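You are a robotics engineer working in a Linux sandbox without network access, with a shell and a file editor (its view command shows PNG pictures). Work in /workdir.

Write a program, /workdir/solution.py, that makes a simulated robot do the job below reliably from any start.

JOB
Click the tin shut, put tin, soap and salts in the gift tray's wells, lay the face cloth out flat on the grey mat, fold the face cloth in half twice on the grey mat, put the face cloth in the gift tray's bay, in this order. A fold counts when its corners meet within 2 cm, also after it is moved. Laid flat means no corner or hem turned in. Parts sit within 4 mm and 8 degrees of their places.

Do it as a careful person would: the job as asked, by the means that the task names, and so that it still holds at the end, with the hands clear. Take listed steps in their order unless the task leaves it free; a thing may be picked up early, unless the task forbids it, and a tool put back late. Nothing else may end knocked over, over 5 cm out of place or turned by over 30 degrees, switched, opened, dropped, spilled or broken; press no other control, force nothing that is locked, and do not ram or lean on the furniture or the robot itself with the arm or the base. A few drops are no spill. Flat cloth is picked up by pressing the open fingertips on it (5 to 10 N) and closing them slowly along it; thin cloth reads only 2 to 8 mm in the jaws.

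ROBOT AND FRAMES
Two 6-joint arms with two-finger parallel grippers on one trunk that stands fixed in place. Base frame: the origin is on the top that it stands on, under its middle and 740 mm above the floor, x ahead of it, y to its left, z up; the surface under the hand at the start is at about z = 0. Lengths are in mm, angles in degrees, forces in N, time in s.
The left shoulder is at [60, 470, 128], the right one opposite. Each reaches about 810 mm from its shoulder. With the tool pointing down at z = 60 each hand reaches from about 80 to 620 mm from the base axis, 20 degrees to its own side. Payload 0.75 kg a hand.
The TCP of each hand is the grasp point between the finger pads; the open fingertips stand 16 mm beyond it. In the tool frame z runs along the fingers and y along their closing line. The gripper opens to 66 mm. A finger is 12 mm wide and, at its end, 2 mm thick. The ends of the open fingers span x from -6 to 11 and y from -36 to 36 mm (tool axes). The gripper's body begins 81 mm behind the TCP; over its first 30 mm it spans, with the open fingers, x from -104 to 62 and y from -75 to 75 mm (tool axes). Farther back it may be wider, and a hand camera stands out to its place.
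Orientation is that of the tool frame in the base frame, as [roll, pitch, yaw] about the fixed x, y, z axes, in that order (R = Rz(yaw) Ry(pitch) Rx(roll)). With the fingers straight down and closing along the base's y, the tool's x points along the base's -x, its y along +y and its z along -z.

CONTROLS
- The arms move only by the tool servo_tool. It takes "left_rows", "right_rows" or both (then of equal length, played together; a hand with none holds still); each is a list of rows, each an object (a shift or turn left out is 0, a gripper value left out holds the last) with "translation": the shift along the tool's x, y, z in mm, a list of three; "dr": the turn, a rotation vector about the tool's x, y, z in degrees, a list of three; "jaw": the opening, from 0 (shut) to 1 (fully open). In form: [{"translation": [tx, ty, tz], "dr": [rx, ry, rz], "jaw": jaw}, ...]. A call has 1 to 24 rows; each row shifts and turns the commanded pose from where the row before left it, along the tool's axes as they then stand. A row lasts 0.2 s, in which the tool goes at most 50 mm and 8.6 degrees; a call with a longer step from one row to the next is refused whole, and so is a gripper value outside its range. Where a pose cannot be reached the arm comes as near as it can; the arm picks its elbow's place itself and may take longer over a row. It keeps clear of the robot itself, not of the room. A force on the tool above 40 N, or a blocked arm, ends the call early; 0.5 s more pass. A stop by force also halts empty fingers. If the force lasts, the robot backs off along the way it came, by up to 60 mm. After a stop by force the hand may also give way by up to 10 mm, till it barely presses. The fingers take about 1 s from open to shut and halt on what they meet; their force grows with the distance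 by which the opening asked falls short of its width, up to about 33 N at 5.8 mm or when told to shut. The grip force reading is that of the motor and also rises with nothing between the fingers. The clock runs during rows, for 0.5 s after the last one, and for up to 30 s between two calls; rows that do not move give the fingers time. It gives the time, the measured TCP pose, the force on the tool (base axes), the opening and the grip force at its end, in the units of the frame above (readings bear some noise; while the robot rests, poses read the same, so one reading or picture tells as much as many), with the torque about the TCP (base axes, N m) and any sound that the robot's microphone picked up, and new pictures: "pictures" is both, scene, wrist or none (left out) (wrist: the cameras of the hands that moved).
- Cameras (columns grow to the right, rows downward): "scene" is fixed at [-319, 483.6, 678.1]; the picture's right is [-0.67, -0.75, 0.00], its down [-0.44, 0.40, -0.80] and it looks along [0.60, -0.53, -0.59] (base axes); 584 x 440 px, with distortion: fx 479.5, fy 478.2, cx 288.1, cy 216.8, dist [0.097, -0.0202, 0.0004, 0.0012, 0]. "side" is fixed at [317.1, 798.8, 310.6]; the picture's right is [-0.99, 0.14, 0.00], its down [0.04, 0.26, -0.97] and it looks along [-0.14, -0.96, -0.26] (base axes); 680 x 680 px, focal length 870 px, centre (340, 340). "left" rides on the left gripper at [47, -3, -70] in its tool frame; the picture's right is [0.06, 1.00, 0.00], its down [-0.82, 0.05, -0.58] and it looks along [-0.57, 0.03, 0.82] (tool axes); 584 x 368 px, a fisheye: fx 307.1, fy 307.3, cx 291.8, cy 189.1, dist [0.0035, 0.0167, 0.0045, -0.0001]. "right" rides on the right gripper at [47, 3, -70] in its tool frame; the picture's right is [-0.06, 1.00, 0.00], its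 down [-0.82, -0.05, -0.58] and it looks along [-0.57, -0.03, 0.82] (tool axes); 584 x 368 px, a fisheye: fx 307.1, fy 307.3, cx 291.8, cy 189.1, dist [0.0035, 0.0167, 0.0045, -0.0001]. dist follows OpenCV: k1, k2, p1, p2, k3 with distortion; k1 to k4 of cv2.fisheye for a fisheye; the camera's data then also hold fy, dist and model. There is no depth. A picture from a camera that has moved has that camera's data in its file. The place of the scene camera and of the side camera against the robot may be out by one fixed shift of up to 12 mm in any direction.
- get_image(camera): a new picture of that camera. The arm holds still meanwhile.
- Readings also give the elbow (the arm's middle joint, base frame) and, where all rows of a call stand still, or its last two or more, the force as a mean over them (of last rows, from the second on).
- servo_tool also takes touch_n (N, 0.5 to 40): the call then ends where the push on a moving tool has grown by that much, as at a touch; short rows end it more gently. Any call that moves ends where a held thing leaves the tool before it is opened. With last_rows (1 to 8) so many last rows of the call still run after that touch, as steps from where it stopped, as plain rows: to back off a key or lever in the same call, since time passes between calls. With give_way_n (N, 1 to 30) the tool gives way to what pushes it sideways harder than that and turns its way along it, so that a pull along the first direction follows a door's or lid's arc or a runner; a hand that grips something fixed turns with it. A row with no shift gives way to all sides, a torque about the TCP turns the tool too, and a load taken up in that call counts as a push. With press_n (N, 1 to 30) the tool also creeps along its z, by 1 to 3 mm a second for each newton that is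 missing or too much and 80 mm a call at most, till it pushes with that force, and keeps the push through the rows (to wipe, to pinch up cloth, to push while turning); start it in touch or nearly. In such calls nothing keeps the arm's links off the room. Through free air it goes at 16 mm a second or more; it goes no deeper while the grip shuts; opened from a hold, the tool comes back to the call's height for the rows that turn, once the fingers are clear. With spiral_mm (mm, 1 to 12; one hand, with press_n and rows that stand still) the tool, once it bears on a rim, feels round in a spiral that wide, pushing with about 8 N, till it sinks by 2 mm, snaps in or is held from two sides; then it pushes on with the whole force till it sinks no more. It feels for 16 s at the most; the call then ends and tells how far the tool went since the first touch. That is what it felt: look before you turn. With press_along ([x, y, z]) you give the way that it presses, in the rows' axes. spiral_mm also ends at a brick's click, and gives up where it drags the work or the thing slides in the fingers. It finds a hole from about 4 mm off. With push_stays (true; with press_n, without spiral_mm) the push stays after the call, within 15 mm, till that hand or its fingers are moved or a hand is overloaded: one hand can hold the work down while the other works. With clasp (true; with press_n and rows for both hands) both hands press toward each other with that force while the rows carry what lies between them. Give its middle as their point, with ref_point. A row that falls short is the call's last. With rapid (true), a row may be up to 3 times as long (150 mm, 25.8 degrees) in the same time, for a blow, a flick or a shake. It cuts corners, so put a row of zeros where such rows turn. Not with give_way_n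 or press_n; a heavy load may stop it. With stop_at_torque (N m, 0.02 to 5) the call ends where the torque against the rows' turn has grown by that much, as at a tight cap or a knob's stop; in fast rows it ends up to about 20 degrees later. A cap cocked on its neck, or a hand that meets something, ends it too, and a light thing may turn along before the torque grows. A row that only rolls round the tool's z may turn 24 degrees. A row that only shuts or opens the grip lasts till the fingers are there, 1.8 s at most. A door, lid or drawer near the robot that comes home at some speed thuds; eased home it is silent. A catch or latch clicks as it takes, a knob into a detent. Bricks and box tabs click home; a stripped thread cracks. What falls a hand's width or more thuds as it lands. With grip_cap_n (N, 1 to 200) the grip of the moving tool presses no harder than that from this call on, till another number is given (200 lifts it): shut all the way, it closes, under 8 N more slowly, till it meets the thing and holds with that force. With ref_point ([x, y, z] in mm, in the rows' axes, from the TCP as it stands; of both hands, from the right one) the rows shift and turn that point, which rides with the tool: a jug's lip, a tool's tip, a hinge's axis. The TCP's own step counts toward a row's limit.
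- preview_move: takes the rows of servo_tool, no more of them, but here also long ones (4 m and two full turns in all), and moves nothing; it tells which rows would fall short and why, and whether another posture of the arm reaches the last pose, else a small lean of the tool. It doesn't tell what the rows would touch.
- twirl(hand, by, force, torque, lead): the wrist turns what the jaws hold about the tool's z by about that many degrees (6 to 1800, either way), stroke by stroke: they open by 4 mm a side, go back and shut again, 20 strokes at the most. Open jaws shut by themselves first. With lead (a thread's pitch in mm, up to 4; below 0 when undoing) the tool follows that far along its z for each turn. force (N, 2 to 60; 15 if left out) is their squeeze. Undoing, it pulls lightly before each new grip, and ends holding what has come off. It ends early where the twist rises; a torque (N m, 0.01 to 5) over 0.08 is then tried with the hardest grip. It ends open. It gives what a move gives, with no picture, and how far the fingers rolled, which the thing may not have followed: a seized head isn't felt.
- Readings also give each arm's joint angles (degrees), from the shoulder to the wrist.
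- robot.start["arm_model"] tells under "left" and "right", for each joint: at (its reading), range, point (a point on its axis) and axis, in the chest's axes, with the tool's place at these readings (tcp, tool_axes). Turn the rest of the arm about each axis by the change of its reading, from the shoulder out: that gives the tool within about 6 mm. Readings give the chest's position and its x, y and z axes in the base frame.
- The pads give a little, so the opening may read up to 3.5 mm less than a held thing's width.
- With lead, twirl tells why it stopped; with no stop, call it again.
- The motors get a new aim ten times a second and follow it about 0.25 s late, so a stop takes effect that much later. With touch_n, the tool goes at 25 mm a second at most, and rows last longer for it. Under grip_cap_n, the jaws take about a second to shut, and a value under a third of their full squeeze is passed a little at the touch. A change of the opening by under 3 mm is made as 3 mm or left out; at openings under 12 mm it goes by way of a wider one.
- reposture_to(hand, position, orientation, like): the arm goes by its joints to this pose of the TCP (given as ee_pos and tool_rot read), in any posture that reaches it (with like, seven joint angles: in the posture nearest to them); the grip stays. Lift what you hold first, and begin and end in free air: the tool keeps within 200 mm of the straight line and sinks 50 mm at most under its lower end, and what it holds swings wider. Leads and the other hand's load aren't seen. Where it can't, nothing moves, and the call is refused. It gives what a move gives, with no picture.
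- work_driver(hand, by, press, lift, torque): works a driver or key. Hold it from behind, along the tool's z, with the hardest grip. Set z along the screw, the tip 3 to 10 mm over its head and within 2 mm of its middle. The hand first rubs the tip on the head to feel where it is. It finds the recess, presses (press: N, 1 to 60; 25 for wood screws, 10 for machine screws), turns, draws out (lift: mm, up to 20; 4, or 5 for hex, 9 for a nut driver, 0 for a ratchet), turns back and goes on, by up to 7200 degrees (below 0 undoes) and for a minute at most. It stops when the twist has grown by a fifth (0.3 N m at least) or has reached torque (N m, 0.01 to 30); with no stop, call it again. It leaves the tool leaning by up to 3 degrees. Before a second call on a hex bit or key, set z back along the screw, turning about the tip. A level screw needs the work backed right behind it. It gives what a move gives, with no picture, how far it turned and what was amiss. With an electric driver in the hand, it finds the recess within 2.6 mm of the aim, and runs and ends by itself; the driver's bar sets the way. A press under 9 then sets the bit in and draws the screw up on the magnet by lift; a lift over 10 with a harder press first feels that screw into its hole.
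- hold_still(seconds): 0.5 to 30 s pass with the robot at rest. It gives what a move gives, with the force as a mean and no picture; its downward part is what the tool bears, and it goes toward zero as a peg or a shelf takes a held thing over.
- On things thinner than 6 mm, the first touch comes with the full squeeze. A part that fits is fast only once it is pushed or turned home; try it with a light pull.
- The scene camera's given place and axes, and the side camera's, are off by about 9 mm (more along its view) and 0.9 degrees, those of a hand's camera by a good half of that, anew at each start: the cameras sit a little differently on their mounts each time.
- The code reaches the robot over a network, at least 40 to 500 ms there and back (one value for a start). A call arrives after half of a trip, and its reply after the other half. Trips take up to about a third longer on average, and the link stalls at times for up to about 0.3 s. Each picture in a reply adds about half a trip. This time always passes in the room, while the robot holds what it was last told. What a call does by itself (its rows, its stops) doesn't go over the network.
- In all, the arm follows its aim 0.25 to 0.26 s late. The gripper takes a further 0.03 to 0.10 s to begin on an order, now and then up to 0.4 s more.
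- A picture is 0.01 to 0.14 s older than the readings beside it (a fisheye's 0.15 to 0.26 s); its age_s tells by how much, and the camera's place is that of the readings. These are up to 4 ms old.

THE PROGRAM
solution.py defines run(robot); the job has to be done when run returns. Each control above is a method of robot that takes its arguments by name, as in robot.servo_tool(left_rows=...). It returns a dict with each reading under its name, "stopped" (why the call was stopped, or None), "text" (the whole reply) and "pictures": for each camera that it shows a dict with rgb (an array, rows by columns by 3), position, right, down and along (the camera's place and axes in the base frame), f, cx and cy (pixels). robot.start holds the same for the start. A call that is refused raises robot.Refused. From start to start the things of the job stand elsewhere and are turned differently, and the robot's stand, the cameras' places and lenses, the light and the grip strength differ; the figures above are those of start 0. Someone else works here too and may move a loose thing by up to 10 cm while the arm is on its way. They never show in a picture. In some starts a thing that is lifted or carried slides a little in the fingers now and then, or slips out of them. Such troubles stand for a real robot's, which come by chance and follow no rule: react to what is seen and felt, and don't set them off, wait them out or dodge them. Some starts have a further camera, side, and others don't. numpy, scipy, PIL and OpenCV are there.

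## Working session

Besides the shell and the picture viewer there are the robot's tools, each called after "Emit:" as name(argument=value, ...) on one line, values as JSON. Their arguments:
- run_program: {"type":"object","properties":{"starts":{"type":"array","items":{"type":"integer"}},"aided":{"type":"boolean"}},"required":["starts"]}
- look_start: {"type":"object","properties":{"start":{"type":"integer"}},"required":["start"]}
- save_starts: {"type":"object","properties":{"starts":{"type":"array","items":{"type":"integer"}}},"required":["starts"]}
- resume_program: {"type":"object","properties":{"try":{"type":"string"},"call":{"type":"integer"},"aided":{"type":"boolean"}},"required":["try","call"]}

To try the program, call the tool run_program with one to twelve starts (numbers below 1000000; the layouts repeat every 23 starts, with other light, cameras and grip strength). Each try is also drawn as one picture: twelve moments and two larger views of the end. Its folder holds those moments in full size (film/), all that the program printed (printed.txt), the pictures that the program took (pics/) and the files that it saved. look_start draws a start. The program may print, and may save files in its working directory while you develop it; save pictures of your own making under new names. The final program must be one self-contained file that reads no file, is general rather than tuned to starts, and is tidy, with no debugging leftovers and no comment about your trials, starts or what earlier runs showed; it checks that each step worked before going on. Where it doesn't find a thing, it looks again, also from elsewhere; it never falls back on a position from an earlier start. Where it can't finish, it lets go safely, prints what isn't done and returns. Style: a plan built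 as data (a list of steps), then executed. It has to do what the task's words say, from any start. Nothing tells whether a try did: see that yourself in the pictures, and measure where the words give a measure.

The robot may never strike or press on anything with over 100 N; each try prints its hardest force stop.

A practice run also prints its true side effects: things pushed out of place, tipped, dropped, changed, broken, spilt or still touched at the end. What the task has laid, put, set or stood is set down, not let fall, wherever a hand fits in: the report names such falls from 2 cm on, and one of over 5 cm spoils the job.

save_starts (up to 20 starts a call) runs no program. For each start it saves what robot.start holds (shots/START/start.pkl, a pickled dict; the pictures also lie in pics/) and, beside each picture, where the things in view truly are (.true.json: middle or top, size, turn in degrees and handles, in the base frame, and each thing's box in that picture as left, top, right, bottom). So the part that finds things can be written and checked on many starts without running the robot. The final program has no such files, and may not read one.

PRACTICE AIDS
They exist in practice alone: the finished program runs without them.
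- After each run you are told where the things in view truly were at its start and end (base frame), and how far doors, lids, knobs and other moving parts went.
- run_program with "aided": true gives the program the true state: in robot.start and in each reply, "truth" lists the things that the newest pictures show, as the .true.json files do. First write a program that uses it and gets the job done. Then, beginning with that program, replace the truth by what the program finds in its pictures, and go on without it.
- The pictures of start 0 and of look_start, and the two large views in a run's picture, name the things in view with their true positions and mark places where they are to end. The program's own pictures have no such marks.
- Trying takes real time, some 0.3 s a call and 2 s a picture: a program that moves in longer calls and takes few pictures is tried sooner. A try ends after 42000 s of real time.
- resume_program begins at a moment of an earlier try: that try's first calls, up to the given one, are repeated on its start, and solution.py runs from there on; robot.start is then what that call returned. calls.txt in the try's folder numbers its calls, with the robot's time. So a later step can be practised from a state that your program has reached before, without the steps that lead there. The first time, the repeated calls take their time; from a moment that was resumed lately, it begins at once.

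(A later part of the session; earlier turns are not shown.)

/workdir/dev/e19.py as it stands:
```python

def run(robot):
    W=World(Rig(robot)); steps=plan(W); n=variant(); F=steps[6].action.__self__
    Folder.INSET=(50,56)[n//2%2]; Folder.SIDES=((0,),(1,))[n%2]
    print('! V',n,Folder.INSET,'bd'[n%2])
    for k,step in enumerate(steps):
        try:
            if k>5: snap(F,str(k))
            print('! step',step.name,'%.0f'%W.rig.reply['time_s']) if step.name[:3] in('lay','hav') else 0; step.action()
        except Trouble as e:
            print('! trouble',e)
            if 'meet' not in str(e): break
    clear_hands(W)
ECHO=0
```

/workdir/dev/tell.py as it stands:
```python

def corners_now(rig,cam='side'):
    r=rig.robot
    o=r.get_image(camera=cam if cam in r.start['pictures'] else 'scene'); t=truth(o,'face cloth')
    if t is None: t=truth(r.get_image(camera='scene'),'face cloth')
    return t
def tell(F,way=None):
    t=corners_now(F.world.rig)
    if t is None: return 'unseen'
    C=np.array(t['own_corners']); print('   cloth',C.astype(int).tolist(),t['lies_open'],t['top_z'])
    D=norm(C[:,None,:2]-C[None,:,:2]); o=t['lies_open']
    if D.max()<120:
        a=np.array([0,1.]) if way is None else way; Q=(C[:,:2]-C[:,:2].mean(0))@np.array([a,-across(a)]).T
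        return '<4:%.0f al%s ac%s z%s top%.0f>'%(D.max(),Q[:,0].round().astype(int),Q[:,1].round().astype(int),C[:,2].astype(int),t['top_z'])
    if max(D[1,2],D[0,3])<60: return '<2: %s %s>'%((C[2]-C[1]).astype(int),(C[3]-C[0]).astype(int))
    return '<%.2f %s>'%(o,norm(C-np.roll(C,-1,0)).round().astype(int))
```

```bash
cd /workdir && cat dev/t29.py dev/w.py dev/logwrap.py dev/sum.py dev/t39.py; ls dev
```

```text
import sys; ARG=sys.argv[1:]; sys.argv=sys.argv[:1]
exec(open('/workdir/dev/dry.py').read())
uv=tell=lambda *a:''; trueC=lambda F:np.zeros((4,3))
import builtins
def print(*a,**k):
    if any(w in str(a[0]) for w in('bent','BAD','==','unreach','trouble','plan')): builtins.print(*a,end=' ')
class CV:
    def corner_near(s,c,*a): return c
Hands.close_view=lambda *a:CV()
for s in map(int,ARG):
    builtins.print(); print('==',s); F=dry(s); F.world.camera=lambda a:None; F.packer.find_tray=lambda:None; builtins.print(F.goal.round(),round(F.tray_edge()),'slid' if F.tray_home is not None else '',end=' ')
    sizes=[(279,279),(142,286),(142,142)]
    def find(p,*a): F.view=V(p,sizes.pop(0)); builtins.print(p.round(),end=' ')
    F.find=find; F.hands.view=lambda *a:None
    try:
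        y=min(max(F.goal[1] + 115, -25), F.tray_edge() - 30)
        F.spread((Corner(np.array([190.,y-135]),-15,90,0),Corner(np.array([345.,y-360]),92,90,0)))
        F.fold_once(); F.fold_twice(); F.pack()
    except Trouble as e: print('trouble',e)

def trueC(F):
    t=corners_now(F.world.rig); return np.array(t['own_corners'],float) if t else np.zeros((4,3))
def uv(F,way,o=None):
    C=trueC(F); Q=(C[:,:2]-(C[:,:2].mean(0) if o is None else o))@np.array([way,-across(way)]).T
    print('   true',C.astype(int).tolist(),'way',np.round(way,4).tolist(),'o',None if o is None else np.round(o,1).tolist())
    return ' '.join('%d,%d,%d'%(round(a),round(b),round(z)) for (a,b),z in zip(Q,C[:,2]))
def variant():
    import fcntl
    with open('/workdir/tmp/count.txt','a+') as f:
        fcntl.flock(f,fcntl.LOCK_EX); f.seek(0); n=len(f.read()); f.write('x')
    return n


import pickle as _pickle, time as _time
np.set_printoptions(suppress=True, linewidth=200, precision=1)
class _Log:
    def __init__(s, robot):
        s._r = robot; s.start = robot.start; s.Refused = robot.Refused; s.n = 0
        s.f = open('log.pkl', 'wb'); s.t0 = _time.time(); s.note(dict(name='start', kw={}, out=robot.start))
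    def note(s, rec):
        _pickle.dump(rec, s.f); s.f.flush()
    def __getattr__(s, name):
        def call(**kw):
            out = getattr(s._r, name)(**kw); s.n += 1; s._last = out
            s.note(dict(name=name, kw=kw, out=out, wall=_time.time() - s.t0))
            if name != 'preview_move' and 'time_s' in out:
                line = '#%d t%.1f w%.0f' % (s.n, out['time_s'], _time.time() - s.t0)
                for h in ('left', 'right'):
                    if h + '_rows' in kw:
                        line += ' %s %s F%s g%.1f/%.0f' % (h[0].upper(), np.array(out[h + '_ee_pos']), np.array(out[h + '_ft_force']).round(0), out[h + '_finger_gap'], out[h + '_grasp_force'])
                extra = [l for l in out['text'].split('\n') if l and not l.startswith(('time_s', 'left_', 'right_', 'chest', 'left joints', 'right joints'))]
                print(line, list(out.get('pictures') or {}) or '', ' | '.join(extra)[:260], flush=True)
            else:
                print('#%d' % s.n, name, kw.get('camera', ''), flush=True)
            return out
        return call
def truth(reply, name):
    return next((t for t in reply.get('truth', []) if t['name'] == name), None)
_run = run
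def run(robot):
    import sys, traceback
    real = sys.stdout; sys.stdout = open('trace.txt', 'w', buffering=1); log = _Log(robot)
    try:
        return _run(log)
    except BaseException:
        traceback.print_exc(file=sys.stdout); raise
    finally:
        sys.stdout.close(); sys.stdout = real
        print('wall %.0f s' % (_time.time() - log.t0), '|', ' / '.join(l.strip() for l in open('trace.txt') if l.startswith('!'))[:int(globals().get("ECHO",1500))])
import sys,re,glob
run=int(sys.argv[1]); skip=sys.argv[2].split(',') if len(sys.argv)>2 else []
only=sys.argv[3].split(',') if len(sys.argv)>3 else None
for d in sorted(glob.glob('/workdir/runs/%03d_*'%run),key=lambda d:int(d.split('start')[1])):
    if only and d.split('start')[1] not in only: continue
    T=[l[1:].strip() for l in open(d+'/trace.txt') if l.startswith('!')]
    if any(t.startswith('V') for t in T) and 'ALL' not in skip: T=T[[t.startswith('V') for t in T].index(True)+1:]
    out=' | '.join(t for t in T if t.split()[0] not in skip)
    out=re.sub(r'array\(|\)','',out); out=re.sub(r'(\d)\.(?=[\s\],])',r'\1',out); out=re.sub(r'\[\s+','[',out); out=re.sub(r'\s+',' ',out)
    print('S'+d.split('start')[1],out)
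exec(open('/workdir/dev/lib.py').read())
# fold 2: hand vs true corners (al, ac) at the tags
import re
for rs in sys.argv[2:]:
    run=int(sys.argv[1]); d='/workdir/runs/%03d_start%s'%(run,rs); L=load(d); snap=pickle.load(open(d+'/snap_8.pkl','rb'))
    arm=Arm.__new__(Arm); arm.__dict__=snap['arms'][1]; n=0; on=False; T={}; last=None
    for l in open(d+'/trace.txt'):
        if l.startswith('#'): n=int(l.split()[0][1:])
        if 'strip' in l: on=True
        if l.startswith('   true'): m=re.match(r'   true (.*) way (.*) o (.*)',l); last=[np.array(eval(x),float) for x in m.groups()[:2]]
        if on and l.startswith('!') and l.split()[1] in('plan','took','taut','apex','down','done','wiped') and l.split()[1] not in T:
            i=next(i for i in range(n,-1,-1) if L[i]['name']=='servo_tool'); arm.update(L[i]['out']); T[l.split()[1]]=(arm.pose(),last[0],last[1])
    way=T['plan'][2]; A=np.array([way,-across(way)]).T
    H={k:v[0][:2]@A for k,v in T.items()}; C={k:v[1][:,:2]@A for k,v in T.items()}
    f=lambda x:'%4.0f'%x
    D1=H['took'][1]-C['plan'][:2,1]; D2=H['down'][1]-C['done'][:2,1]; E=H['down'][1]-C['done'][2:,1]
    print(rs,'D1',D1.round(),'taut',(H['taut'][1]-C['taut'][:2,1]).round(),'down',(H['down'][1]-C['down'][:2,1]).round(),'D2',D2.round(),'E',E.round(),' D2-D1',f((D2-D1).mean()),'E-D1',f((E-D1).mean()),'| al: depth',(H['took'][0]-C['plan'][:2,0]).round(),'flap',(C['done'][:2,0]-H['down'][0]).round(),'E',(C['done'][2:,0]-H['down'][0]).round(),'yaw',(T['down'][0][3]-T['took'][0][3]).round())
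build.sh
cals.json
cals.py
dry.py
e1.py
e10.py
e11.py
e12.py
e13.py
e14.py
e15.py
e16.py
e17.py
e18.py
e19.py
e2.py
e20.py
e21.py
e22.py
e3.py
e4.py
e5.py
e6.py
e7.py
e8.py
e9.py
geo.py
kin.py
lib.py
logwrap.py
matfit.py
mkcal.py
mkrs.py
montage.py
pics.py
rs.py
seq.py
snap.py
stage.py
sum.py
t1.py
t10.py
t11.py
t12.py
t13.py
t14.py
t15.py
t16.py
t17.py
t18.py
t19.py
t2.py
t20.py
t21.py
t22.py
t23.py
t24.py
t25.py
t26.py
t27.py
t28.py
t29.py
t3.py
t30.py
t31.py
t32.py
t33.py
t34.py
t35.py
t36.py
t37.py
t38.py
t39.py
t4.py
t40.py
t5.py
t6.py
t7.py
t8.py
t9.py
tags.py
tell.py
trayfit.py
u.py
v.py
w.py
x.py
xlib.py
y.py
```

```bash
cd /workdir && cat dev/dry.py && sed -i 's/F.hands.view=lambda \*a:None/F.hands.view=lambda *a:V(np.array([250.,150]),(142,142))/' dev/t29.py && time python3 dev/t29.py 0 3 8 11 19 2>&1 | tail -30
```

```text
# dry run of an experiment's geometry: dry.py files... ; poses are only checked, nothing is simulated
exec(open('/workdir/dev/lib.py').read())
for f in sys.argv[1:]: exec(compile(open(f).read(),f,'exec'))
def dry(s):
    st=pickle.load(open(f'/workdir/shots/{s}/start.pkl','rb')); T={}
    for f in glob.glob(f'/workdir/shots/{s}/pics/*.true.json'):
        for t in json.load(open(f))['things']: T[t['name']]=t
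    rig=Rig(FakeRobot(st)); W=World(rig); t=T["gift tray's bay"]
    W.places={TRAY:flat_frame(*t['top'][:2],t['yaw'])@flat_frame(0,41,0),MAT:flat_frame(*T['grey mat']['top'][:2],0)}
    def play(tracks,jaw=None,pictures=None,**o):
        for a,tr in tracks.items():
            bad=[p.round() for p in tr if p is not None and not(W.can_stand(a,p,5) and W.headroom(p)>2)]
            if bad: print('  BAD',a.side,len(bad),bad[0],a.reaches(bad[0]),round(W.headroom(bad[0])))
            for p in tr:
                if p is not None: a.goal=p
            a.gap=8.; a.grip=20
        return True
    rig.play=play
    for a in W.arms: a.pose=(lambda a=a:a.goal); a.goal=W.rest_pose(a)
    P=Packer(W); F=Folder(W,P)
    def slide(p): W.places[TRAY]=frame(raised(p-W.tray[:2,3],0))@W.tray
    P.slide_tray=slide; F.make_room(); return F
class V:
    def __init__(s,c,size):
        q=box_corners(c,size); s.outline=np.vstack([line_edge(a,b,2)[:,:2] for a,b in zip(q,np.roll(q,-1,0))]); s.whole=True; s.middle=np.array(c); s.area=size[0]*size[1]

== 0 [ 215. -169.] -11  [ 215. -169.] !  plan 50 [(16, 45, 4), (0, 45, 8)]  [ 220. -170.] !  plan 22 [(0, 45, 4)]  [ 219. -144.] 
== 3 [ 215. -184.] 69  [ 215. -184.] !  plan 50 [(20, 45, 4), (0, 45, 8)]  [ 220. -184.] !  plan 10 [(0, 45, 4)]  [ 219. -146.] 
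== 8 [ 215. -150.] 33 slid [ 215. -150.] !  plan 50 [(12, 45, 4), (0, 45, 8)]  [ 220. -150.] !  plan 30 [(0, 45, 12)]  [ 219. -132.] 
== 11 [ 215. -184.] -16    BAD left 2 [ 213. -187.   28.  -90.   -2.  -26.] False 81   BAD left 1 [ 213. -187.    9.  -90.   -2.  -26.] True 62 [ 215. -184.] !  plan 50 [(20, 45, 4), (0, 45, 8)]  [ 220. -184.] !  plan 10 [(0, 45, 4)]  [ 219. -146.] 
== 19 [ 171. -150.] 75  [ 171. -150.] !  plan 94 [(12, 45, 4), (0, 45, 8)]  [ 220. -150.] !  plan 10 [(0, 40, 8)]  [ 219. -112.] 
real	0m5.698s
user	0m5.773s
sys	0m0.053s
```

```bash
cd /workdir && : > tmp/count.txt && dev/build.sh dev/tell.py dev/w.py dev/snap.py src/z_plan.py dev/e19.py && wc solution.py
```

```text
  2208  14326 134090 solution.py
```

Emit:
run_program(starts=[69,72,74,75,77,79,80,82,83,85,87,88], aided=true)

```text
start 69: the program ran to its end; ended at 592 s after 222 calls; force stops 0; side effects: none; picture: runs/050_start69/film.png
truly, at the start (base frame, mm): scrub tin middle [314.0, 137.0, 23.0], turned 147.0 degrees; soap bar middle [282.0, 269.0, 20.0], turned 139.0 degrees; bath salt tube middle [228.0, 189.0, 37.0], turned 147.0 degrees; tin lid middle [364.0, 220.0, 12.0], turned 147.0 degrees; face cloth middle [283.0, -546.0, 22.0], its own corners [[252.0, -615.0, 6.0], [335.0, -558.0, 3.0], [316.0, -410.0, 3.0], [188.0, -594.0, 5.0]], 33% lying open; grey mat top [185.0, -160.0, 0.0], turned 90.0 degrees; gift tray's bay top [300.0, 209.0, 6.0], turned 147.0 degrees; gift tray middle [278.0, 174.0, 12.0], turned 147.0 degrees; cotton bud pot middle [675.0, -430.0, 48.0], turned -75.0 degrees
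truly, at the end (base frame, mm): scrub tin middle [278.0, 47.0, 29.0], turned 144.0 degrees; soap bar middle [215.0, 88.0, 28.0], turned 147.0 degrees; bath salt tube middle [157.0, 126.0, 37.0], turned 147.0 degrees; tin lid middle [278.0, 47.0, 44.0], turned 147.0 degrees; face cloth middle [315.0, 212.0, 18.0], its own corners [[272.0, 292.0, 26.0], [283.0, 305.0, 18.0], [293.0, 298.0, 14.0], [283.0, 299.0, 9.0]], 27% lying open; grey mat top [185.0, -160.0, 0.0], turned 90.0 degrees; gift tray's bay top [300.0, 208.0, 6.0], turned 147.0 degrees; gift tray middle [278.0, 174.0, 12.0], turned 147.0 degrees; cotton bud pot middle [675.0, -430.0, 48.0], turned -75.0 degrees
wall 2494 s |

start 72: the program ran to its end; ended at 445 s after 205 calls; force stops 0; side effects: none; picture: runs/050_start72/film.png
truly, at the start (base frame, mm): scrub tin middle [267.0, 243.0, 23.0], turned -96.0 degrees; soap bar middle [164.0, 155.0, 20.0], turned -104.0 degrees; bath salt tube middle [259.0, 143.0, 37.0], turned -96.0 degrees; tin lid middle [170.0, 250.0, 12.0], turned -96.0 degrees; face cloth middle [283.0, -552.0, 21.0], its own corners [[271.0, -627.0, 5.0], [336.0, -551.0, 3.0], [284.0, -411.0, 3.0], [194.0, -623.0, 4.0]], 34% lying open; grey mat top [185.0, -210.0, 0.0], turned 90.0 degrees; gift tray's bay top [209.0, 198.0, 6.0], turned -96.0 degrees; gift tray middle [250.0, 194.0, 12.0], turned -96.0 degrees
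truly, at the end (base frame, mm): scrub tin middle [362.0, 250.0, 29.0], turned -98.0 degrees; soap bar middle [353.0, 177.0, 28.0], turned -96.0 degrees; bath salt tube middle [348.0, 107.0, 37.0], turned -95.0 degrees; tin lid middle [362.0, 250.0, 44.0], turned -96.0 degrees; face cloth middle [217.0, 197.0, 21.0], its own corners [[143.0, 251.0, 32.0], [147.0, 265.0, 19.0], [156.0, 263.0, 15.0], [150.0, 245.0, 9.0]], 25% lying open; grey mat top [185.0, -210.0, 0.0], turned 90.0 degrees; gift tray's bay top [209.0, 198.0, 6.0], turned -96.0 degrees; gift tray middle [250.0, 194.0, 12.0], turned -96.0 degrees
wall 2134 s |

start 74: the program ran to its end; ended at 89 s after 25 calls; force stops 0; side effects: none; picture: runs/050_start74/film.png
truly, at the start (base frame, mm): scrub tin middle [288.0, 172.0, 23.0], turned 105.0 degrees; soap bar middle [354.0, 290.0, 20.0], turned 97.0 degrees; bath salt tube middle [261.0, 268.0, 37.0], turned 105.0 degrees; tin lid middle [381.0, 198.0, 12.0], turned 105.0 degrees; face cloth middle [271.0, -333.0, 21.0], its own corners [[260.0, -407.0, 5.0], [327.0, -338.0, 3.0], [285.0, -192.0, 3.0], [178.0, -399.0, 5.0]], 35% lying open; grey mat top [185.0, -60.0, 0.0], turned 90.0 degrees; gift tray's bay top [327.0, 233.0, 6.0], turned 105.0 degrees; gift tray middle [287.0, 223.0, 12.0], turned 105.0 degrees; cotton bud pot middle [675.0, -330.0, 48.0], turned -75.0 degrees
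truly, at the end (base frame, mm): scrub tin middle [288.0, 172.0, 23.0], turned 105.0 degrees; soap bar middle [354.0, 290.0, 20.0], turned 97.0 degrees; bath salt tube middle [261.0, 268.0, 37.0], turned 105.0 degrees; tin lid middle [381.0, 198.0, 12.0], turned 105.0 degrees; face cloth middle [271.0, -333.0, 21.0], its own corners [[260.0, -407.0, 5.0], [327.0, -338.0, 3.0], [285.0, -192.0, 3.0], [178.0, -399.0, 5.0]], 35% lying open; grey mat top [185.0, -60.0, 0.0], turned 90.0 degrees; gift tray's bay top [327.0, 233.0, 6.0], turned 105.0 degrees; gift tray middle [287.0, 223.0, 12.0], turned 105.0 degrees; jar candle middle [665.0, -450.0, 45.0], turned -100.0 degrees
wall 235 s |

start 75: the program ran to its end; ended at 426 s after 177 calls; force stops 0; side effects: none; picture: runs/050_start75/film.png
truly, at the start (base frame, mm): scrub tin middle [285.0, 184.0, 23.0], turned -173.0 degrees; soap bar middle [176.0, 264.0, 20.0], turned 179.0 degrees; bath salt tube middle [186.0, 169.0, 37.0], turned -173.0 degrees; tin lid middle [270.0, 280.0, 12.0], turned -173.0 degrees; face cloth middle [277.0, -406.0, 22.0], its own corners [[248.0, -476.0, 6.0], [328.0, -418.0, 3.0], [301.0, -267.0, 3.0], [179.0, -457.0, 4.0]], 33% lying open; grey mat top [185.0, -110.0, 0.0], turned 90.0 degrees; gift tray's bay top [229.0, 230.0, 6.0], turned -173.0 degrees; gift tray middle [234.0, 189.0, 12.0], turned -173.0 degrees
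truly, at the end (base frame, mm): scrub tin middle [315.0, 93.0, 29.0], turned -177.0 degrees; soap bar middle [240.0, 84.0, 28.0], turned -173.0 degrees; bath salt tube middle [173.0, 75.0, 37.0], turned -173.0 degrees; tin lid middle [315.0, 93.0, 44.0], turned -172.0 degrees; face cloth middle [237.0, -158.0, 3.0], its own corners [[86.0, -282.0, 3.0], [360.0, -304.0, 4.0], [386.0, -29.0, 3.0], [109.0, -11.0, 5.0]], 100% lying open; grey mat top [185.0, -110.0, 0.0], turned 90.0 degrees; gift tray's bay top [229.0, 230.0, 6.0], turned -173.0 degrees; gift tray middle [234.0, 189.0, 12.0], turned -173.0 degrees; cotton bud pot middle [675.0, -380.0, 48.0], turned -75.0 degrees; jar candle middle [665.0, -500.0, 45.0], turned -100.0 degrees
wall 1587 s |

start 77: the program ran to its end; ended at 463 s after 206 calls; force stops 1, the hardest at 50 N; side effects: none; picture: runs/050_start77/film.png
truly, at the start (base frame, mm): scrub tin middle [213.0, 35.0, 23.0], turned 41.0 degrees; soap bar middle [349.0, 29.0, 20.0], turned 33.0 degrees; bath salt tube middle [287.0, 103.0, 37.0], turned 41.0 degrees; tin lid middle [279.0, -36.0, 12.0], turned 41.0 degrees; face cloth middle [294.0, -450.0, 21.0], its own corners [[263.0, -521.0, 5.0], [346.0, -465.0, 3.0], [330.0, -313.0, 3.0], [199.0, -499.0, 6.0]], 34% lying open; grey mat top [185.0, -160.0, 0.0], turned 90.0 degrees; gift tray's bay top [286.0, 28.0, 6.0], turned 41.0 degrees
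truly, at the end (base frame, mm): scrub tin middle [146.0, 96.0, 29.0], turned 39.0 degrees; soap bar middle [201.0, 146.0, 28.0], turned 42.0 degrees; bath salt tube middle [253.0, 191.0, 37.0], turned 42.0 degrees; tin lid middle [146.0, 96.0, 44.0], turned 42.0 degrees; face cloth middle [305.0, 25.0, 20.0], its own corners [[288.0, 115.0, 34.0], [304.0, 122.0, 19.0], [312.0, 114.0, 15.0], [310.0, 117.0, 9.0]], 26% lying open; grey mat top [185.0, -160.0, 0.0], turned 90.0 degrees; gift tray's bay top [293.0, 31.0, 6.0], turned 41.0 degrees; gift tray middle [266.0, 62.0, 12.0], turned 41.0 degrees; cotton bud pot middle [675.0, -430.0, 48.0], turned -75.0 degrees
wall 1994 s |

start 79: the program ran to its end; ended at 604 s after 214 calls; force stops 0; side effects: none; picture: runs/050_start79/film.png
truly, at the start (base frame, mm): scrub tin middle [221.0, 225.0, 23.0], turned -8.0 degrees; soap bar middle [304.0, 118.0, 20.0], turned -16.0 degrees; bath salt tube middle [320.0, 213.0, 37.0], turned -8.0 degrees; tin lid middle [209.0, 129.0, 12.0], turned -8.0 degrees; face cloth middle [302.0, -391.0, 21.0], its own corners [[282.0, -464.0, 8.0], [356.0, -397.0, 3.0], [315.0, -250.0, 3.0], [216.0, -455.0, 5.0]], 33% lying open; grey mat top [185.0, -110.0, 0.0], turned 90.0 degrees; gift tray's bay top [263.0, 166.0, 6.0], turned -8.0 degrees; gift tray middle [269.0, 206.0, 12.0], turned -8.0 degrees; cotton bud pot middle [675.0, -380.0, 48.0], turned -75.0 degrees
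truly, at the end (base frame, mm): scrub tin middle [218.0, 320.0, 29.0], turned -13.0 degrees; soap bar middle [290.0, 309.0, 28.0], turned -8.0 degrees; bath salt tube middle [360.0, 301.0, 37.0], turned -9.0 degrees; tin lid middle [218.0, 320.0, 44.0], turned -8.0 degrees; face cloth middle [275.0, 173.0, 19.0], its own corners [[190.0, 217.0, 27.0], [197.0, 242.0, 16.0], [205.0, 223.0, 13.0], [212.0, 223.0, 9.0]], 29% lying open; grey mat top [185.0, -110.0, 0.0], turned 90.0 degrees; gift tray's bay top [263.0, 166.0, 6.0], turned -8.0 degrees; gift tray middle [269.0, 206.0, 12.0], turned -8.0 degrees; cotton bud pot middle [675.0, -380.0, 48.0], turned -75.0 degrees
wall 2386 s |

start 80: the program ran to its end; ended at 454 s after 178 calls; force stops 0; side effects: none; picture: runs/050_start80/film.png
truly, at the start (base frame, mm): scrub tin middle [231.0, 211.0, 23.0], turned -39.0 degrees; soap bar middle [249.0, 76.0, 20.0], turned -47.0 degrees; bath salt tube middle [311.0, 150.0, 37.0], turned -39.0 degrees; tin lid middle [172.0, 134.0, 12.0], turned -39.0 degrees; face cloth middle [285.0, -480.0, 23.0], its own corners [[284.0, -554.0, 6.0], [335.0, -471.0, 3.0], [251.0, -342.0, 3.0], [225.0, -564.0, 4.0]], 31% lying open; grey mat top [185.0, -210.0, 0.0], turned 90.0 degrees; gift tray's bay top [237.0, 138.0, 6.0], turned -39.0 degrees; gift tray middle [263.0, 170.0, 12.0], turned -39.0 degrees; cotton bud pot middle [675.0, -480.0, 48.0], turned -75.0 degrees; jar candle middle [665.0, -600.0, 45.0], turned -100.0 degrees
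truly, at the end (base frame, mm): scrub tin middle [277.0, 296.0, 29.0], turned -41.0 degrees; soap bar middle [334.0, 250.0, 28.0], turned -38.0 degrees; bath salt tube middle [388.0, 206.0, 37.0], turned -38.0 degrees; tin lid middle [277.0, 296.0, 44.0], turned -39.0 degrees; face cloth middle [241.0, 143.0, 18.0], its own corners [[162.0, 101.0, 28.0], [147.0, 128.0, 18.0], [153.0, 137.0, 15.0], [145.0, 131.0, 9.0]], 27% lying open; grey mat top [185.0, -210.0, 0.0], turned 90.0 degrees; gift tray's bay top [237.0, 138.0, 6.0], turned -39.0 degrees; gift tray middle [263.0, 170.0, 12.0], turned -39.0 degrees
wall 2024 s |

start 82: the program ran to its end; ended at 388 s after 178 calls; force stops 0; side effects: none; picture: runs/050_start82/film.png
truly, at the start (base frame, mm): scrub tin middle [195.0, 180.0, 23.0], turned 39.0 degrees; soap bar middle [330.0, 170.0, 20.0], turned 31.0 degrees; bath salt tube middle [271.0, 246.0, 37.0], turned 39.0 degrees; tin lid middle [258.0, 107.0, 12.0], turned 39.0 degrees; face cloth middle [306.0, -483.0, 23.0], its own corners [[293.0, -555.0, 7.0], [358.0, -481.0, 3.0], [296.0, -343.0, 3.0], [228.0, -554.0, 4.0]], 32% lying open; grey mat top [185.0, -210.0, 0.0], turned 90.0 degrees; gift tray's bay top [267.0, 171.0, 6.0], turned 39.0 degrees; gift tray middle [241.0, 203.0, 12.0], turned 39.0 degrees; cotton bud pot middle [675.0, -480.0, 48.0], turned -75.0 degrees; jar candle middle [665.0, -600.0, 45.0], turned -100.0 degrees
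truly, at the end (base frame, mm): scrub tin middle [122.0, 242.0, 29.0], turned 37.0 degrees; soap bar middle [179.0, 288.0, 28.0], turned 39.0 degrees; bath salt tube middle [232.0, 333.0, 37.0], turned 40.0 degrees; tin lid middle [122.0, 242.0, 44.0], turned 39.0 degrees; face cloth middle [272.0, 169.0, 19.0], its own corners [[188.0, 181.0, 29.0], [173.0, 176.0, 20.0], [180.0, 186.0, 16.0], [184.0, 186.0, 9.0]], 26% lying open; grey mat top [185.0, -210.0, 0.0], turned 90.0 degrees; gift tray's bay top [267.0, 171.0, 6.0], turned 40.0 degrees; gift tray middle [241.0, 203.0, 12.0], turned 40.0 degrees; cotton bud pot middle [675.0, -480.0, 48.0], turned -75.0 degrees
wall 1780 s |

start 83: the program ran to its end; ended at 726 s after 273 calls; force stops 0; side effects: none; picture: runs/050_start83/film.png
truly, at the start (base frame, mm): scrub tin middle [348.0, 163.0, 23.0], turned 146.0 degrees; soap bar middle [318.0, 296.0, 20.0], turned 138.0 degrees; bath salt tube middle [264.0, 217.0, 37.0], turned 146.0 degrees; tin lid middle [400.0, 245.0, 12.0], turned 146.0 degrees; face cloth middle [316.0, -392.0, 22.0], its own corners [[303.0, -464.0, 8.0], [368.0, -389.0, 3.0], [295.0, -251.0, 3.0], [242.0, -471.0, 4.0]], 33% lying open; grey mat top [185.0, -110.0, 0.0], turned 90.0 degrees; gift tray's bay top [336.0, 235.0, 6.0], turned 146.0 degrees; gift tray middle [313.0, 201.0, 12.0], turned 146.0 degrees
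truly, at the end (base frame, mm): scrub tin middle [311.0, 81.0, 29.0], turned 144.0 degrees; soap bar middle [248.0, 124.0, 28.0], turned 146.0 degrees; bath salt tube middle [191.0, 161.0, 37.0], turned 147.0 degrees; tin lid middle [311.0, 81.0, 44.0], turned 147.0 degrees; face cloth middle [343.0, 231.0, 22.0], its own corners [[343.0, 305.0, 34.0], [342.0, 324.0, 23.0], [352.0, 327.0, 15.0], [339.0, 320.0, 10.0]], 25% lying open; grey mat top [185.0, -110.0, 0.0], turned 90.0 degrees; gift tray's bay top [337.0, 240.0, 6.0], turned 146.0 degrees; gift tray middle [314.0, 206.0, 12.0], turned 146.0 degrees; cotton bud pot middle [675.0, -380.0, 48.0], turned -75.0 degrees; jar candle middle [665.0, -500.0, 45.0], turned -100.0 degrees
wall 3027 s |

start 85: the program ran to its end; ended at 411 s after 183 calls; force stops 0; side effects: none; picture: runs/050_start85/film.png
truly, at the start (base frame, mm): scrub tin middle [281.0, 268.0, 23.0], turned -102.0 degrees; soap bar middle [169.0, 190.0, 20.0], turned -110.0 degrees; bath salt tube middle [263.0, 169.0, 37.0], turned -102.0 degrees; tin lid middle [185.0, 285.0, 12.0], turned -102.0 degrees; face cloth middle [328.0, -442.0, 23.0], its own corners [[316.0, -513.0, 3.0], [379.0, -440.0, 3.0], [316.0, -302.0, 3.0], [243.0, -512.0, 4.0]], 32% lying open; grey mat top [185.0, -110.0, 0.0], turned 90.0 degrees; gift tray's bay top [219.0, 229.0, 6.0], turned -102.0 degrees; gift tray middle [259.0, 221.0, 12.0], turned -102.0 degrees
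truly, at the end (base frame, mm): scrub tin middle [377.0, 266.0, 29.0], turned -103.0 degrees; soap bar middle [361.0, 194.0, 28.0], turned -102.0 degrees; bath salt tube middle [347.0, 125.0, 37.0], turned -100.0 degrees; tin lid middle [377.0, 266.0, 44.0], turned -101.0 degrees; face cloth middle [218.0, 221.0, 18.0], its own corners [[166.0, 295.0, 29.0], [167.0, 310.0, 15.0], [180.0, 307.0, 15.0], [180.0, 298.0, 9.0]], 27% lying open; grey mat top [185.0, -110.0, 0.0], turned 90.0 degrees; gift tray's bay top [219.0, 229.0, 6.0], turned -102.0 degrees; gift tray middle [259.0, 221.0, 12.0], turned -102.0 degrees; cotton bud pot middle [675.0, -380.0, 48.0], turned -75.0 degrees
wall 1815 s |

start 87: the program ran to its end; ended at 462 s after 196 calls; force stops 0; side effects: none; picture: runs/050_start87/film.png
truly, at the start (base frame, mm): scrub tin middle [299.0, 141.0, 23.0], turned 91.0 degrees; soap bar middle [391.0, 241.0, 20.0], turned 83.0 degrees; bath salt tube middle [295.0, 241.0, 37.0], turned 91.0 degrees; tin lid middle [396.0, 145.0, 12.0], turned 91.0 degrees; face cloth middle [273.0, -495.0, 21.0], its own corners [[248.0, -567.0, 7.0], [328.0, -507.0, 3.0], [301.0, -355.0, 3.0], [182.0, -551.0, 6.0]], 34% lying open; grey mat top [185.0, -160.0, 0.0], turned 90.0 degrees; gift tray's bay top [351.0, 192.0, 6.0], turned 91.0 degrees; gift tray middle [310.0, 191.0, 12.0], turned 91.0 degrees
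truly, at the end (base frame, mm): scrub tin middle [205.0, 121.0, 29.0], turned 90.0 degrees; soap bar middle [204.0, 195.0, 28.0], turned 92.0 degrees; bath salt tube middle [202.0, 265.0, 37.0], turned 92.0 degrees; tin lid middle [205.0, 121.0, 44.0], turned 92.0 degrees; face cloth middle [352.0, 183.0, 18.0], its own corners [[287.0, 245.0, 29.0], [285.0, 258.0, 14.0], [294.0, 257.0, 11.0], [302.0, 251.0, 9.0]], 27% lying open; grey mat top [185.0, -160.0, 0.0], turned 90.0 degrees; gift tray's bay top [351.0, 192.0, 6.0], turned 91.0 degrees; gift tray middle [310.0, 191.0, 12.0], turned 91.0 degrees; cotton bud pot middle [675.0, -430.0, 48.0], turned -75.0 degrees
wall 1913 s |

start 88: the program ran to its end; ended at 288 s after 108 calls; force stops 0; side effects: none; picture: runs/050_start88/film.png
truly, at the start (base frame, mm): scrub tin middle [145.0, 180.0, 23.0], turned 111.0 degrees; soap bar middle [197.0, 306.0, 20.0], turned 103.0 degrees; bath salt tube middle [107.0, 272.0, 37.0], turned 111.0 degrees; tin lid middle [235.0, 217.0, 12.0], turned 111.0 degrees; face cloth middle [306.0, -510.0, 22.0], its own corners [[281.0, -579.0, 7.0], [360.0, -519.0, 3.0], [319.0, -368.0, 3.0], [214.0, -569.0, 4.0]], 33% lying open; grey mat top [135.0, -160.0, 0.0], turned 90.0 degrees; gift tray's bay top [176.0, 246.0, 6.0], turned 111.0 degrees; gift tray middle [138.0, 231.0, 12.0], turned 111.0 degrees
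truly, at the end (base frame, mm): scrub tin middle [64.0, 129.0, 29.0], turned 108.0 degrees; soap bar middle [209.0, 231.0, 20.0], turned 112.0 degrees; bath salt tube middle [107.0, 272.0, 37.0], turned 111.0 degrees; tin lid middle [64.0, 129.0, 44.0], turned 111.0 degrees; face cloth middle [306.0, -510.0, 22.0], its own corners [[281.0, -579.0, 7.0], [360.0, -519.0, 3.0], [319.0, -368.0, 3.0], [214.0, -569.0, 4.0]], 33% lying open; grey mat top [135.0, -160.0, 0.0], turned 90.0 degrees; gift tray's bay top [176.0, 246.0, 6.0], turned 111.0 degrees; gift tray middle [138.0, 231.0, 12.0], turned 111.0 degrees; cotton bud pot middle [625.0, -430.0, 48.0], turned -75.0 degrees; jar candle middle [615.0, -550.0, 45.0], turned -100.0 degrees
wall 870 s |
```

```bash
cd /workdir && python3 dev/sum.py 50 sits,step,place,sheet,taut,open,down,apex,plan,corner,tray
```

```text
S69 again the soap | again the soap | took [4.9, 8.3] [[-5, -6, 3], [-4, 2, 2]] -14,-279,3 -259,-271,7 -256,-12,6 -20,-1,5 | done 8,-280,3 11,-276,12 -11,-2,15 1,-3,6 <0.51 [10 275 15 277]> | strip [283 143 276 138] 3.6 | took [7.5] [[-0, 3, 5]] -293,13,3 -287,8,9 -20,9,15 -22,-4,6 | done -13,-10,19 1,-11,13 -1,2,9 -3,-9,5 <4:17 al[-9 5 3 1] ac[-3 -4 9 -2] z[19 13 9 5] top37> | wiped -13,-10,19 1,-11,13 -1,2,9 -3,-9,5 <4:17 al[-9 5 3 1] ac[-3 -4 9 -2] z[19 13 9 5] top37> | square [135 142 147 140] 2.9 | stack [173 -103 0 0 0 -13] [-0.2 -2.5] -16,-4,19 -2,-4,13 -5,9,9 -6,-2,5 | took 14.3 [-0 -6 10] <4:25 al[-15 9 2 5] ac[-6 -1 8 -2] z[40 41 16 11] top43> | hang 12.5 <4:21 al[-7 13 -4 -3] ac[-8 -1 9 0] z[230 223 205 198] top235> | laid 12.5 <4:22 al[-6 6 -5 4] ac[-14 5 7 2] z[52 56 31 17] top58> | bay <4:22 al[-11 6 5 1] ac[-6 -3 9 0] z[26 18 14 9] top40> [137 138 142 140] 5.3 [-10 -9]
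S72 draw [168 -250] [-44 -54] | draw [309 -181] [88 109] | took [4.0, 7.6] [[-9, -7, 3], [-3, 1, 2]] -12,-277,3 -255,-264,6 -246,-4,7 -8,0,7 | done 14,-278,3 20,-270,13 -3,2,15 6,-2,8 <0.52 [14 273 12 276]> | strip [281 139 279 135] 3.9 | took [7.2] [[1, 3, 5]] -290,21,16 -290,6,17 -24,-5,15 -28,-14,8 | done -10,-12,20 -1,-15,15 0,-4,10 -5,-12,7 <4:13 al[-6 3 4 -1] ac[-1 -4 7 -1] z[20 15 10 7] top37> | wiped -10,-12,20 -1,-15,15 0,-4,10 -5,-12,7 <4:13 al[-6 3 4 -1] ac[-1 -4 7 -1] z[20 15 10 7] top37> | square [136 139 142 141] 2.5 | stack [178 -81 0 -1 -0 -13] [-1.5 -0.9] -10,-8,20 -1,-10,15 0,1,10 -5,-8,7 | took 13.3 [-0 -4 10] <4:12 al[-6 6 -2 2] ac[-1 -4 5 -1] z[48 27 19 14] top48> | hang 10.8 <4:14 al[1 5 -4 -1] ac[-4 -4 6 2] z[242 220 215 206] top242> | laid 10.4 <4:12 al[-4 5 -2 1] ac[-2 -4 6 0] z[61 42 34 20] top61> | bay <4:20 al[-6 9 8 -11] ac[-6 -3 6 2] z[32 19 15 9] top43> [138 148 136 133] 18.3 [-1 7]
S74 trouble the grey mat was not found
S75 draw [172 -72] [-27 42] | draw [127 -34] [-7 8] | draw [130 -28] [-0 0] | draw [125 -27] [-0 0] | draw [127 -28] [-0 0] | draw [132 -29] [-0 0] | draw [125 -29] [-0 0] | trouble the face cloth would not lie flat
S77 took [4.0, 8.6] [[-7, -5, 4], [-3, 3, 2]] -20,-277,3 -261,-262,6 -253,-2,9 -14,1,6 | done 2,-278,3 7,-274,12 -7,0,15 0,-1,6 <0.51 [11 274 11 277]> | strip [285 141 279 138] 2.7 | took [8.2] [[2, -1, 4]] -293,34,16 -291,23,16 -29,0,15 -31,-7,6 | done -18,-10,19 -6,-13,16 -1,-1,10 -3,-7,6 <4:20 al[-11 1 6 4] ac[-2 -5 7 1] z[19 16 10 6] top38> | wiped -18,-10,19 -6,-13,16 -1,-1,10 -3,-7,6 <4:20 al[-11 1 6 4] ac[-2 -5 7 1] z[19 16 10 6] top38> | square [137 145 144 142] 3.3 | stack [167 -96 0 2 1 -13] [0.4 0.5] -16,-3,19 -4,-4,16 0,8,10 -1,2,6 | took 14.9 [1 -4 10] <4:29 al[-19 7 1 10] ac[-3 -6 6 2] z[41 35 28 15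] top42> | hang 13.2 <4:18 al[-10 8 -1 3] ac[-6 -6 8 4] z[237 220 218 203] top237> | laid 12.5 <4:26 al[-5 9 -6 3] ac[-17 5 3 8] z[54 42 39 28] top62> | bay <4:24 al[-13 3 5 5] ac[-9 -3 8 4] z[34 19 15 9] top56> [128 146 136 139] 8.7 [4 -12]
S79 again the salts | took [7.6, 7.6] [[-6, -6, 3], [-4, 2, 3]] -29,-275,3 -270,-259,6 -258,2,5 -21,2,6 | done -11,-276,3 -9,-278,12 -4,-3,13 -6,0,5 <0.51 [9 275 9 276]> | strip [283 137 279 139] 2.1 | took [7.6] [[1, 4, 5]] -286,20,8 -288,18,14 -21,1,13 -19,3,5 | done -11,-8,23 5,-9,14 -11,-1,8 -6,4,4 <4:17 al[-5 11 -5 -1] ac[-5 -5 2 7] z[23 14 8 4] top40> | wiped -11,-8,23 5,-9,14 -11,-1,8 -6,4,4 <4:17 al[-5 11 -5 -1] ac[-5 -5 2 7] z[23 14 8 4] top40> | square [141 145 148 139] 10.9 | stack [178 -65 0 1 0 -13] [-1.3 -0.1] -17,2,23 -1,2,14 -17,9,8 -13,14,4 | took 9.9 [-0 -7 10] <4:26 al[-15 11 1 2] ac[-7 -4 3 9] z[39 32 15 3] top45> | hang 8.5 <4:23 al[-7 13 -1 -5] ac[-8 -4 2 10] z[235 227 212 199] top246> | laid 8.1 <4:21 al[-7 10 0 -2] ac[-11 -1 3 9] z[47 48 27 16] top77> | bay <4:26 al[-10 15 -3 -2] ac[-10 -6 4 11] z[27 16 13 9] top35> [146 142 148 138] 12.4 [10 13]
S80 took [4.0, 7.6] [[-3, -7, 2], [-5, 2, 1]] -19,-275,3 -261,-265,6 -259,-8,8 -20,3,5 | done -2,-279,3 -1,-275,13 -9,-1,15 2,-1,6 <0.52 [11 274 14 278]> | strip [286 141 279 135] 2.6 | took [7.2] [[1, 5, 5]] -285,25,8 -281,20,24 -22,6,15 -22,-5,6 | done -19,-13,22 2,-7,15 3,5,10 3,-5,5 <4:28 al[-16 5 6 6] ac[-8 -2 10 0] z[22 15 10 5] top38> | wiped -19,-13,22 2,-7,15 3,5,10 3,-5,5 <4:28 al[-16 5 6 6] ac[-8 -2 10 0] z[22 15 10 5] top38> | square [136 148 149 142] 7.3 | stack [171 -109 0 1 1 -13] [6.7 0.4] -21,-10,22 0,-2,15 0,10,10 1,0,5 | took 12.2 [0 -4 8] <4:23 al[-15 7 -1 8] ac[-4 -2 6 0] z[43 25 20 15] top43> | hang 11.0 <4:14 al[-4 5 -4 3] ac[-8 -2 6 2] z[239 215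 215 206] top239> | laid 10.8 <4:20 al[-12 2 2 6] ac[5 -7 5 -4] z[56 38 31 25] top56> | bay <4:37 al[-22 6 7 9] ac[-12 0 11 1] z[28 18 15 9] top40> [138 138 145 137] 14.6 [1 4]
S82 took [4.6, 7.5] [[-6, -6, 4], [-3, 1, 5]] -24,-278,3 -268,-260,7 -258,-2,7 -19,1,4 | done 1,-278,3 10,-270,13 -10,3,15 1,0,5 <0.52 [16 274 15 278]> | strip [283 140 281 143] 3.3 | took [9.0] [[2, 3, 6]] -288,22,9 -272,6,36 -21,0,15 -25,-11,5 | done -13,-2,24 -4,-9,14 1,2,10 -3,-8,4 <4:15 al[-9 1 6 2] ac[3 -5 6 -4] z[24 14 10 4] top38> | wiped -15,-3,23 -4,-9,14 1,2,10 -3,-8,4 <4:17 al[-10 2 6 3] ac[2 -5 6 -4] z[23 14 10 4] top38> | square [140 139 144 138] 3.3 | stack [163 -121 0 -90 13 -8] [-3 0.6] -15,4,23 -3,-2,14 0,9,10 -2,-1,4 | took 9.9 [9 -1 10] <4:14 al[-6 -1 7 1] ac[4 -2 -1 -1] z[48 47 33 23] top48> | hang 9.5 <4:10 al[0 3 4 -6] ac[2 -4 0 0] z[232 229 212 207] top247> | laid 9.0 <4:13 al[-1 -3 5 0] ac[7 -1 -5 0] z[61 61 45 36] top61> | bay <4:16 al[-5 1 4 1] ac[4 -10 1 5] z[29 20 16 9] top44> [140 141 131 138] 4.4 [1 -6]
S83 again the soap | draw [235 -249] [101 -234] | draw [224 -198] [-75 174] | draw [352 -118] [92 32] | took [4.0, 8.2] [[-6, -5, 5], [-2, 1, 5]] -24,-279,3 -269,-275,7 -264,-15,7 -28,-2,4 | done 3,-277,3 13,-266,13 -17,8,13 -6,1,5 <0.52 [19 275 15 279]> | strip [287 140 287 143] 7.2 | took [6.1] [[1, 2, 5]] -289,36,12 -288,9,30 -23,8,14 -30,-3,5 | done -18,18,29 -6,-1,17 1,-1,11 -6,-10,5 <4:31 al[-11 1 8 1] ac[17 -3 -2 -12] z[29 17 11 5] top44> | wiped -22,17,31 -6,-1,17 1,-1,11 -6,-10,5 <4:32 al[-13 2 9 2] ac[16 -2 -2 -12] z[31 17 11 5] top44> | square [147 141 145 135] 5.8 | stack [163 -92 0 -91 13 -0] [-5.2 -2.5] -20,29,31 -3,11,17 4,12,11 -3,2,5 | took 11.2 [10 -1 11] <4:19 al[-6 2 5 -1] ac[8 -2 -6 0] z[30 43 35 14] top43> | hang 10.6 <4:18 al[-6 8 8 -9] ac[6 -2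 -6 2] z[223 229 221 206] top252> | laid 10.3 <4:19 al[-10 2 9 -2] ac[2 -1 -1 -1] z[44 57 48 28] top57> | bay <4:24 al[-12 3 12 -3] ac[6 -5 3 -5] z[34 23 15 10] top46> [127 131 146 137] 10.1 [-11 4]
S85 took [3.8, 8.4] [[-9, -5, 2], [-3, 3, 1]] -24,-282,3 -265,-263,6 -253,-4,7 -15,-3,4 | done 2,-279,3 4,-275,13 -6,-1,14 -1,-1,5 <0.52 [11 274 10 278]> | strip [285 140 281 136] 3.1 | took [7.6] [[1, 4, 4]] -287,20,6 -287,16,16 -26,2,14 -27,-4,5 | done -21,-7,24 -1,-9,17 -1,1,10 -2,-4,5 <4:22 al[-15 5 6 4] ac[-2 -4 6 1] z[24 17 10 5] top39> | wiped -22,-7,23 -1,-9,17 -1,1,10 -2,-4,5 <4:23 al[-16 5 6 5] ac[-2 -4 6 1] z[23 17 10 5] top39> | square [137 141 151 137] 2.6 | stack [165 -59 0 -89 13 -0] [-2.2 -2 ] -21,0,23 0,-1,17 0,9,10 -1,4,5 | took 11.9 [6 -1 9] <4:18 al[-11 5 5 2] ac[6 -3 1 -3] z[48 37 29 18] top48> | hang 10.5 <4:11 al[-4 6 3 -4] ac[2 -2 0 0] z[244 226 218 210] top251> | laid 10.5 <4:18 al[-12 6 4 3] ac[3 -1 0 -2] z[62 51 41 28] top62> | bay <4:18 al[-9 6 5 -3] ac[-6 -7 6 7] z[29 15 15 9] top40> [142 142 142 140] 7.3 [7 -1]
S87 took [4.0, 7.4] [[-5, -5, 4], [-3, 2, 4]] -16,-276,3 -258,-267,7 -255,-5,8 -15,2,8 | done 6,-276,3 14,-269,12 -11,4,15 -2,0,8 <0.52 [14 275 12 277]> | strip [284 139 280 141] 4.1 | took [6.8] [[1, 4, 4]] -287,32,8 -283,17,15 -24,2,15 -28,-7,8 | done -11,-3,21 3,-9,18 1,-2,10 -4,-10,7 <4:15 al[-8 6 3 -1] ac[3 -3 4 -4] z[21 18 10 7] top41> | wiped -11,-4,21 3,-9,18 0,-3,10 -4,-10,7 <4:15 al[-8 6 3 -1] ac[2 -3 4 -3] z[21 18 10 7] top41> | square [137 138 147 139] 2.6 | stack [165 -68 0 -91 13 -1] [-2.2 -2 ] -13,3,21 1,-1,18 -1,5,10 -6,-2,7 | took 13.6 [6 -1 11] <4:16 al[-5 6 2 -3] ac[8 -2 -4 -2] z[49 27 18 14] top49> | hang 12.7 <4:13 al[2 5 -1 -7] ac[4 -2 -3 2] z[238 209 205 203] top247> | laid 12.7 <4:16 al[-7 6 2 0] ac[6 -4 -5 4] z[63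 40 30 24] top63> | bay <4:18 al[-7 6 4 -2] ac[-5 -7 2 10] z[29 14 11 9] top39> [139 141 144 137] 7.0 [-9 0]
S88 again the soap | again the soap | again the soap | again the soap | again the soap | again the soap | trouble the soap did not go into the well
```

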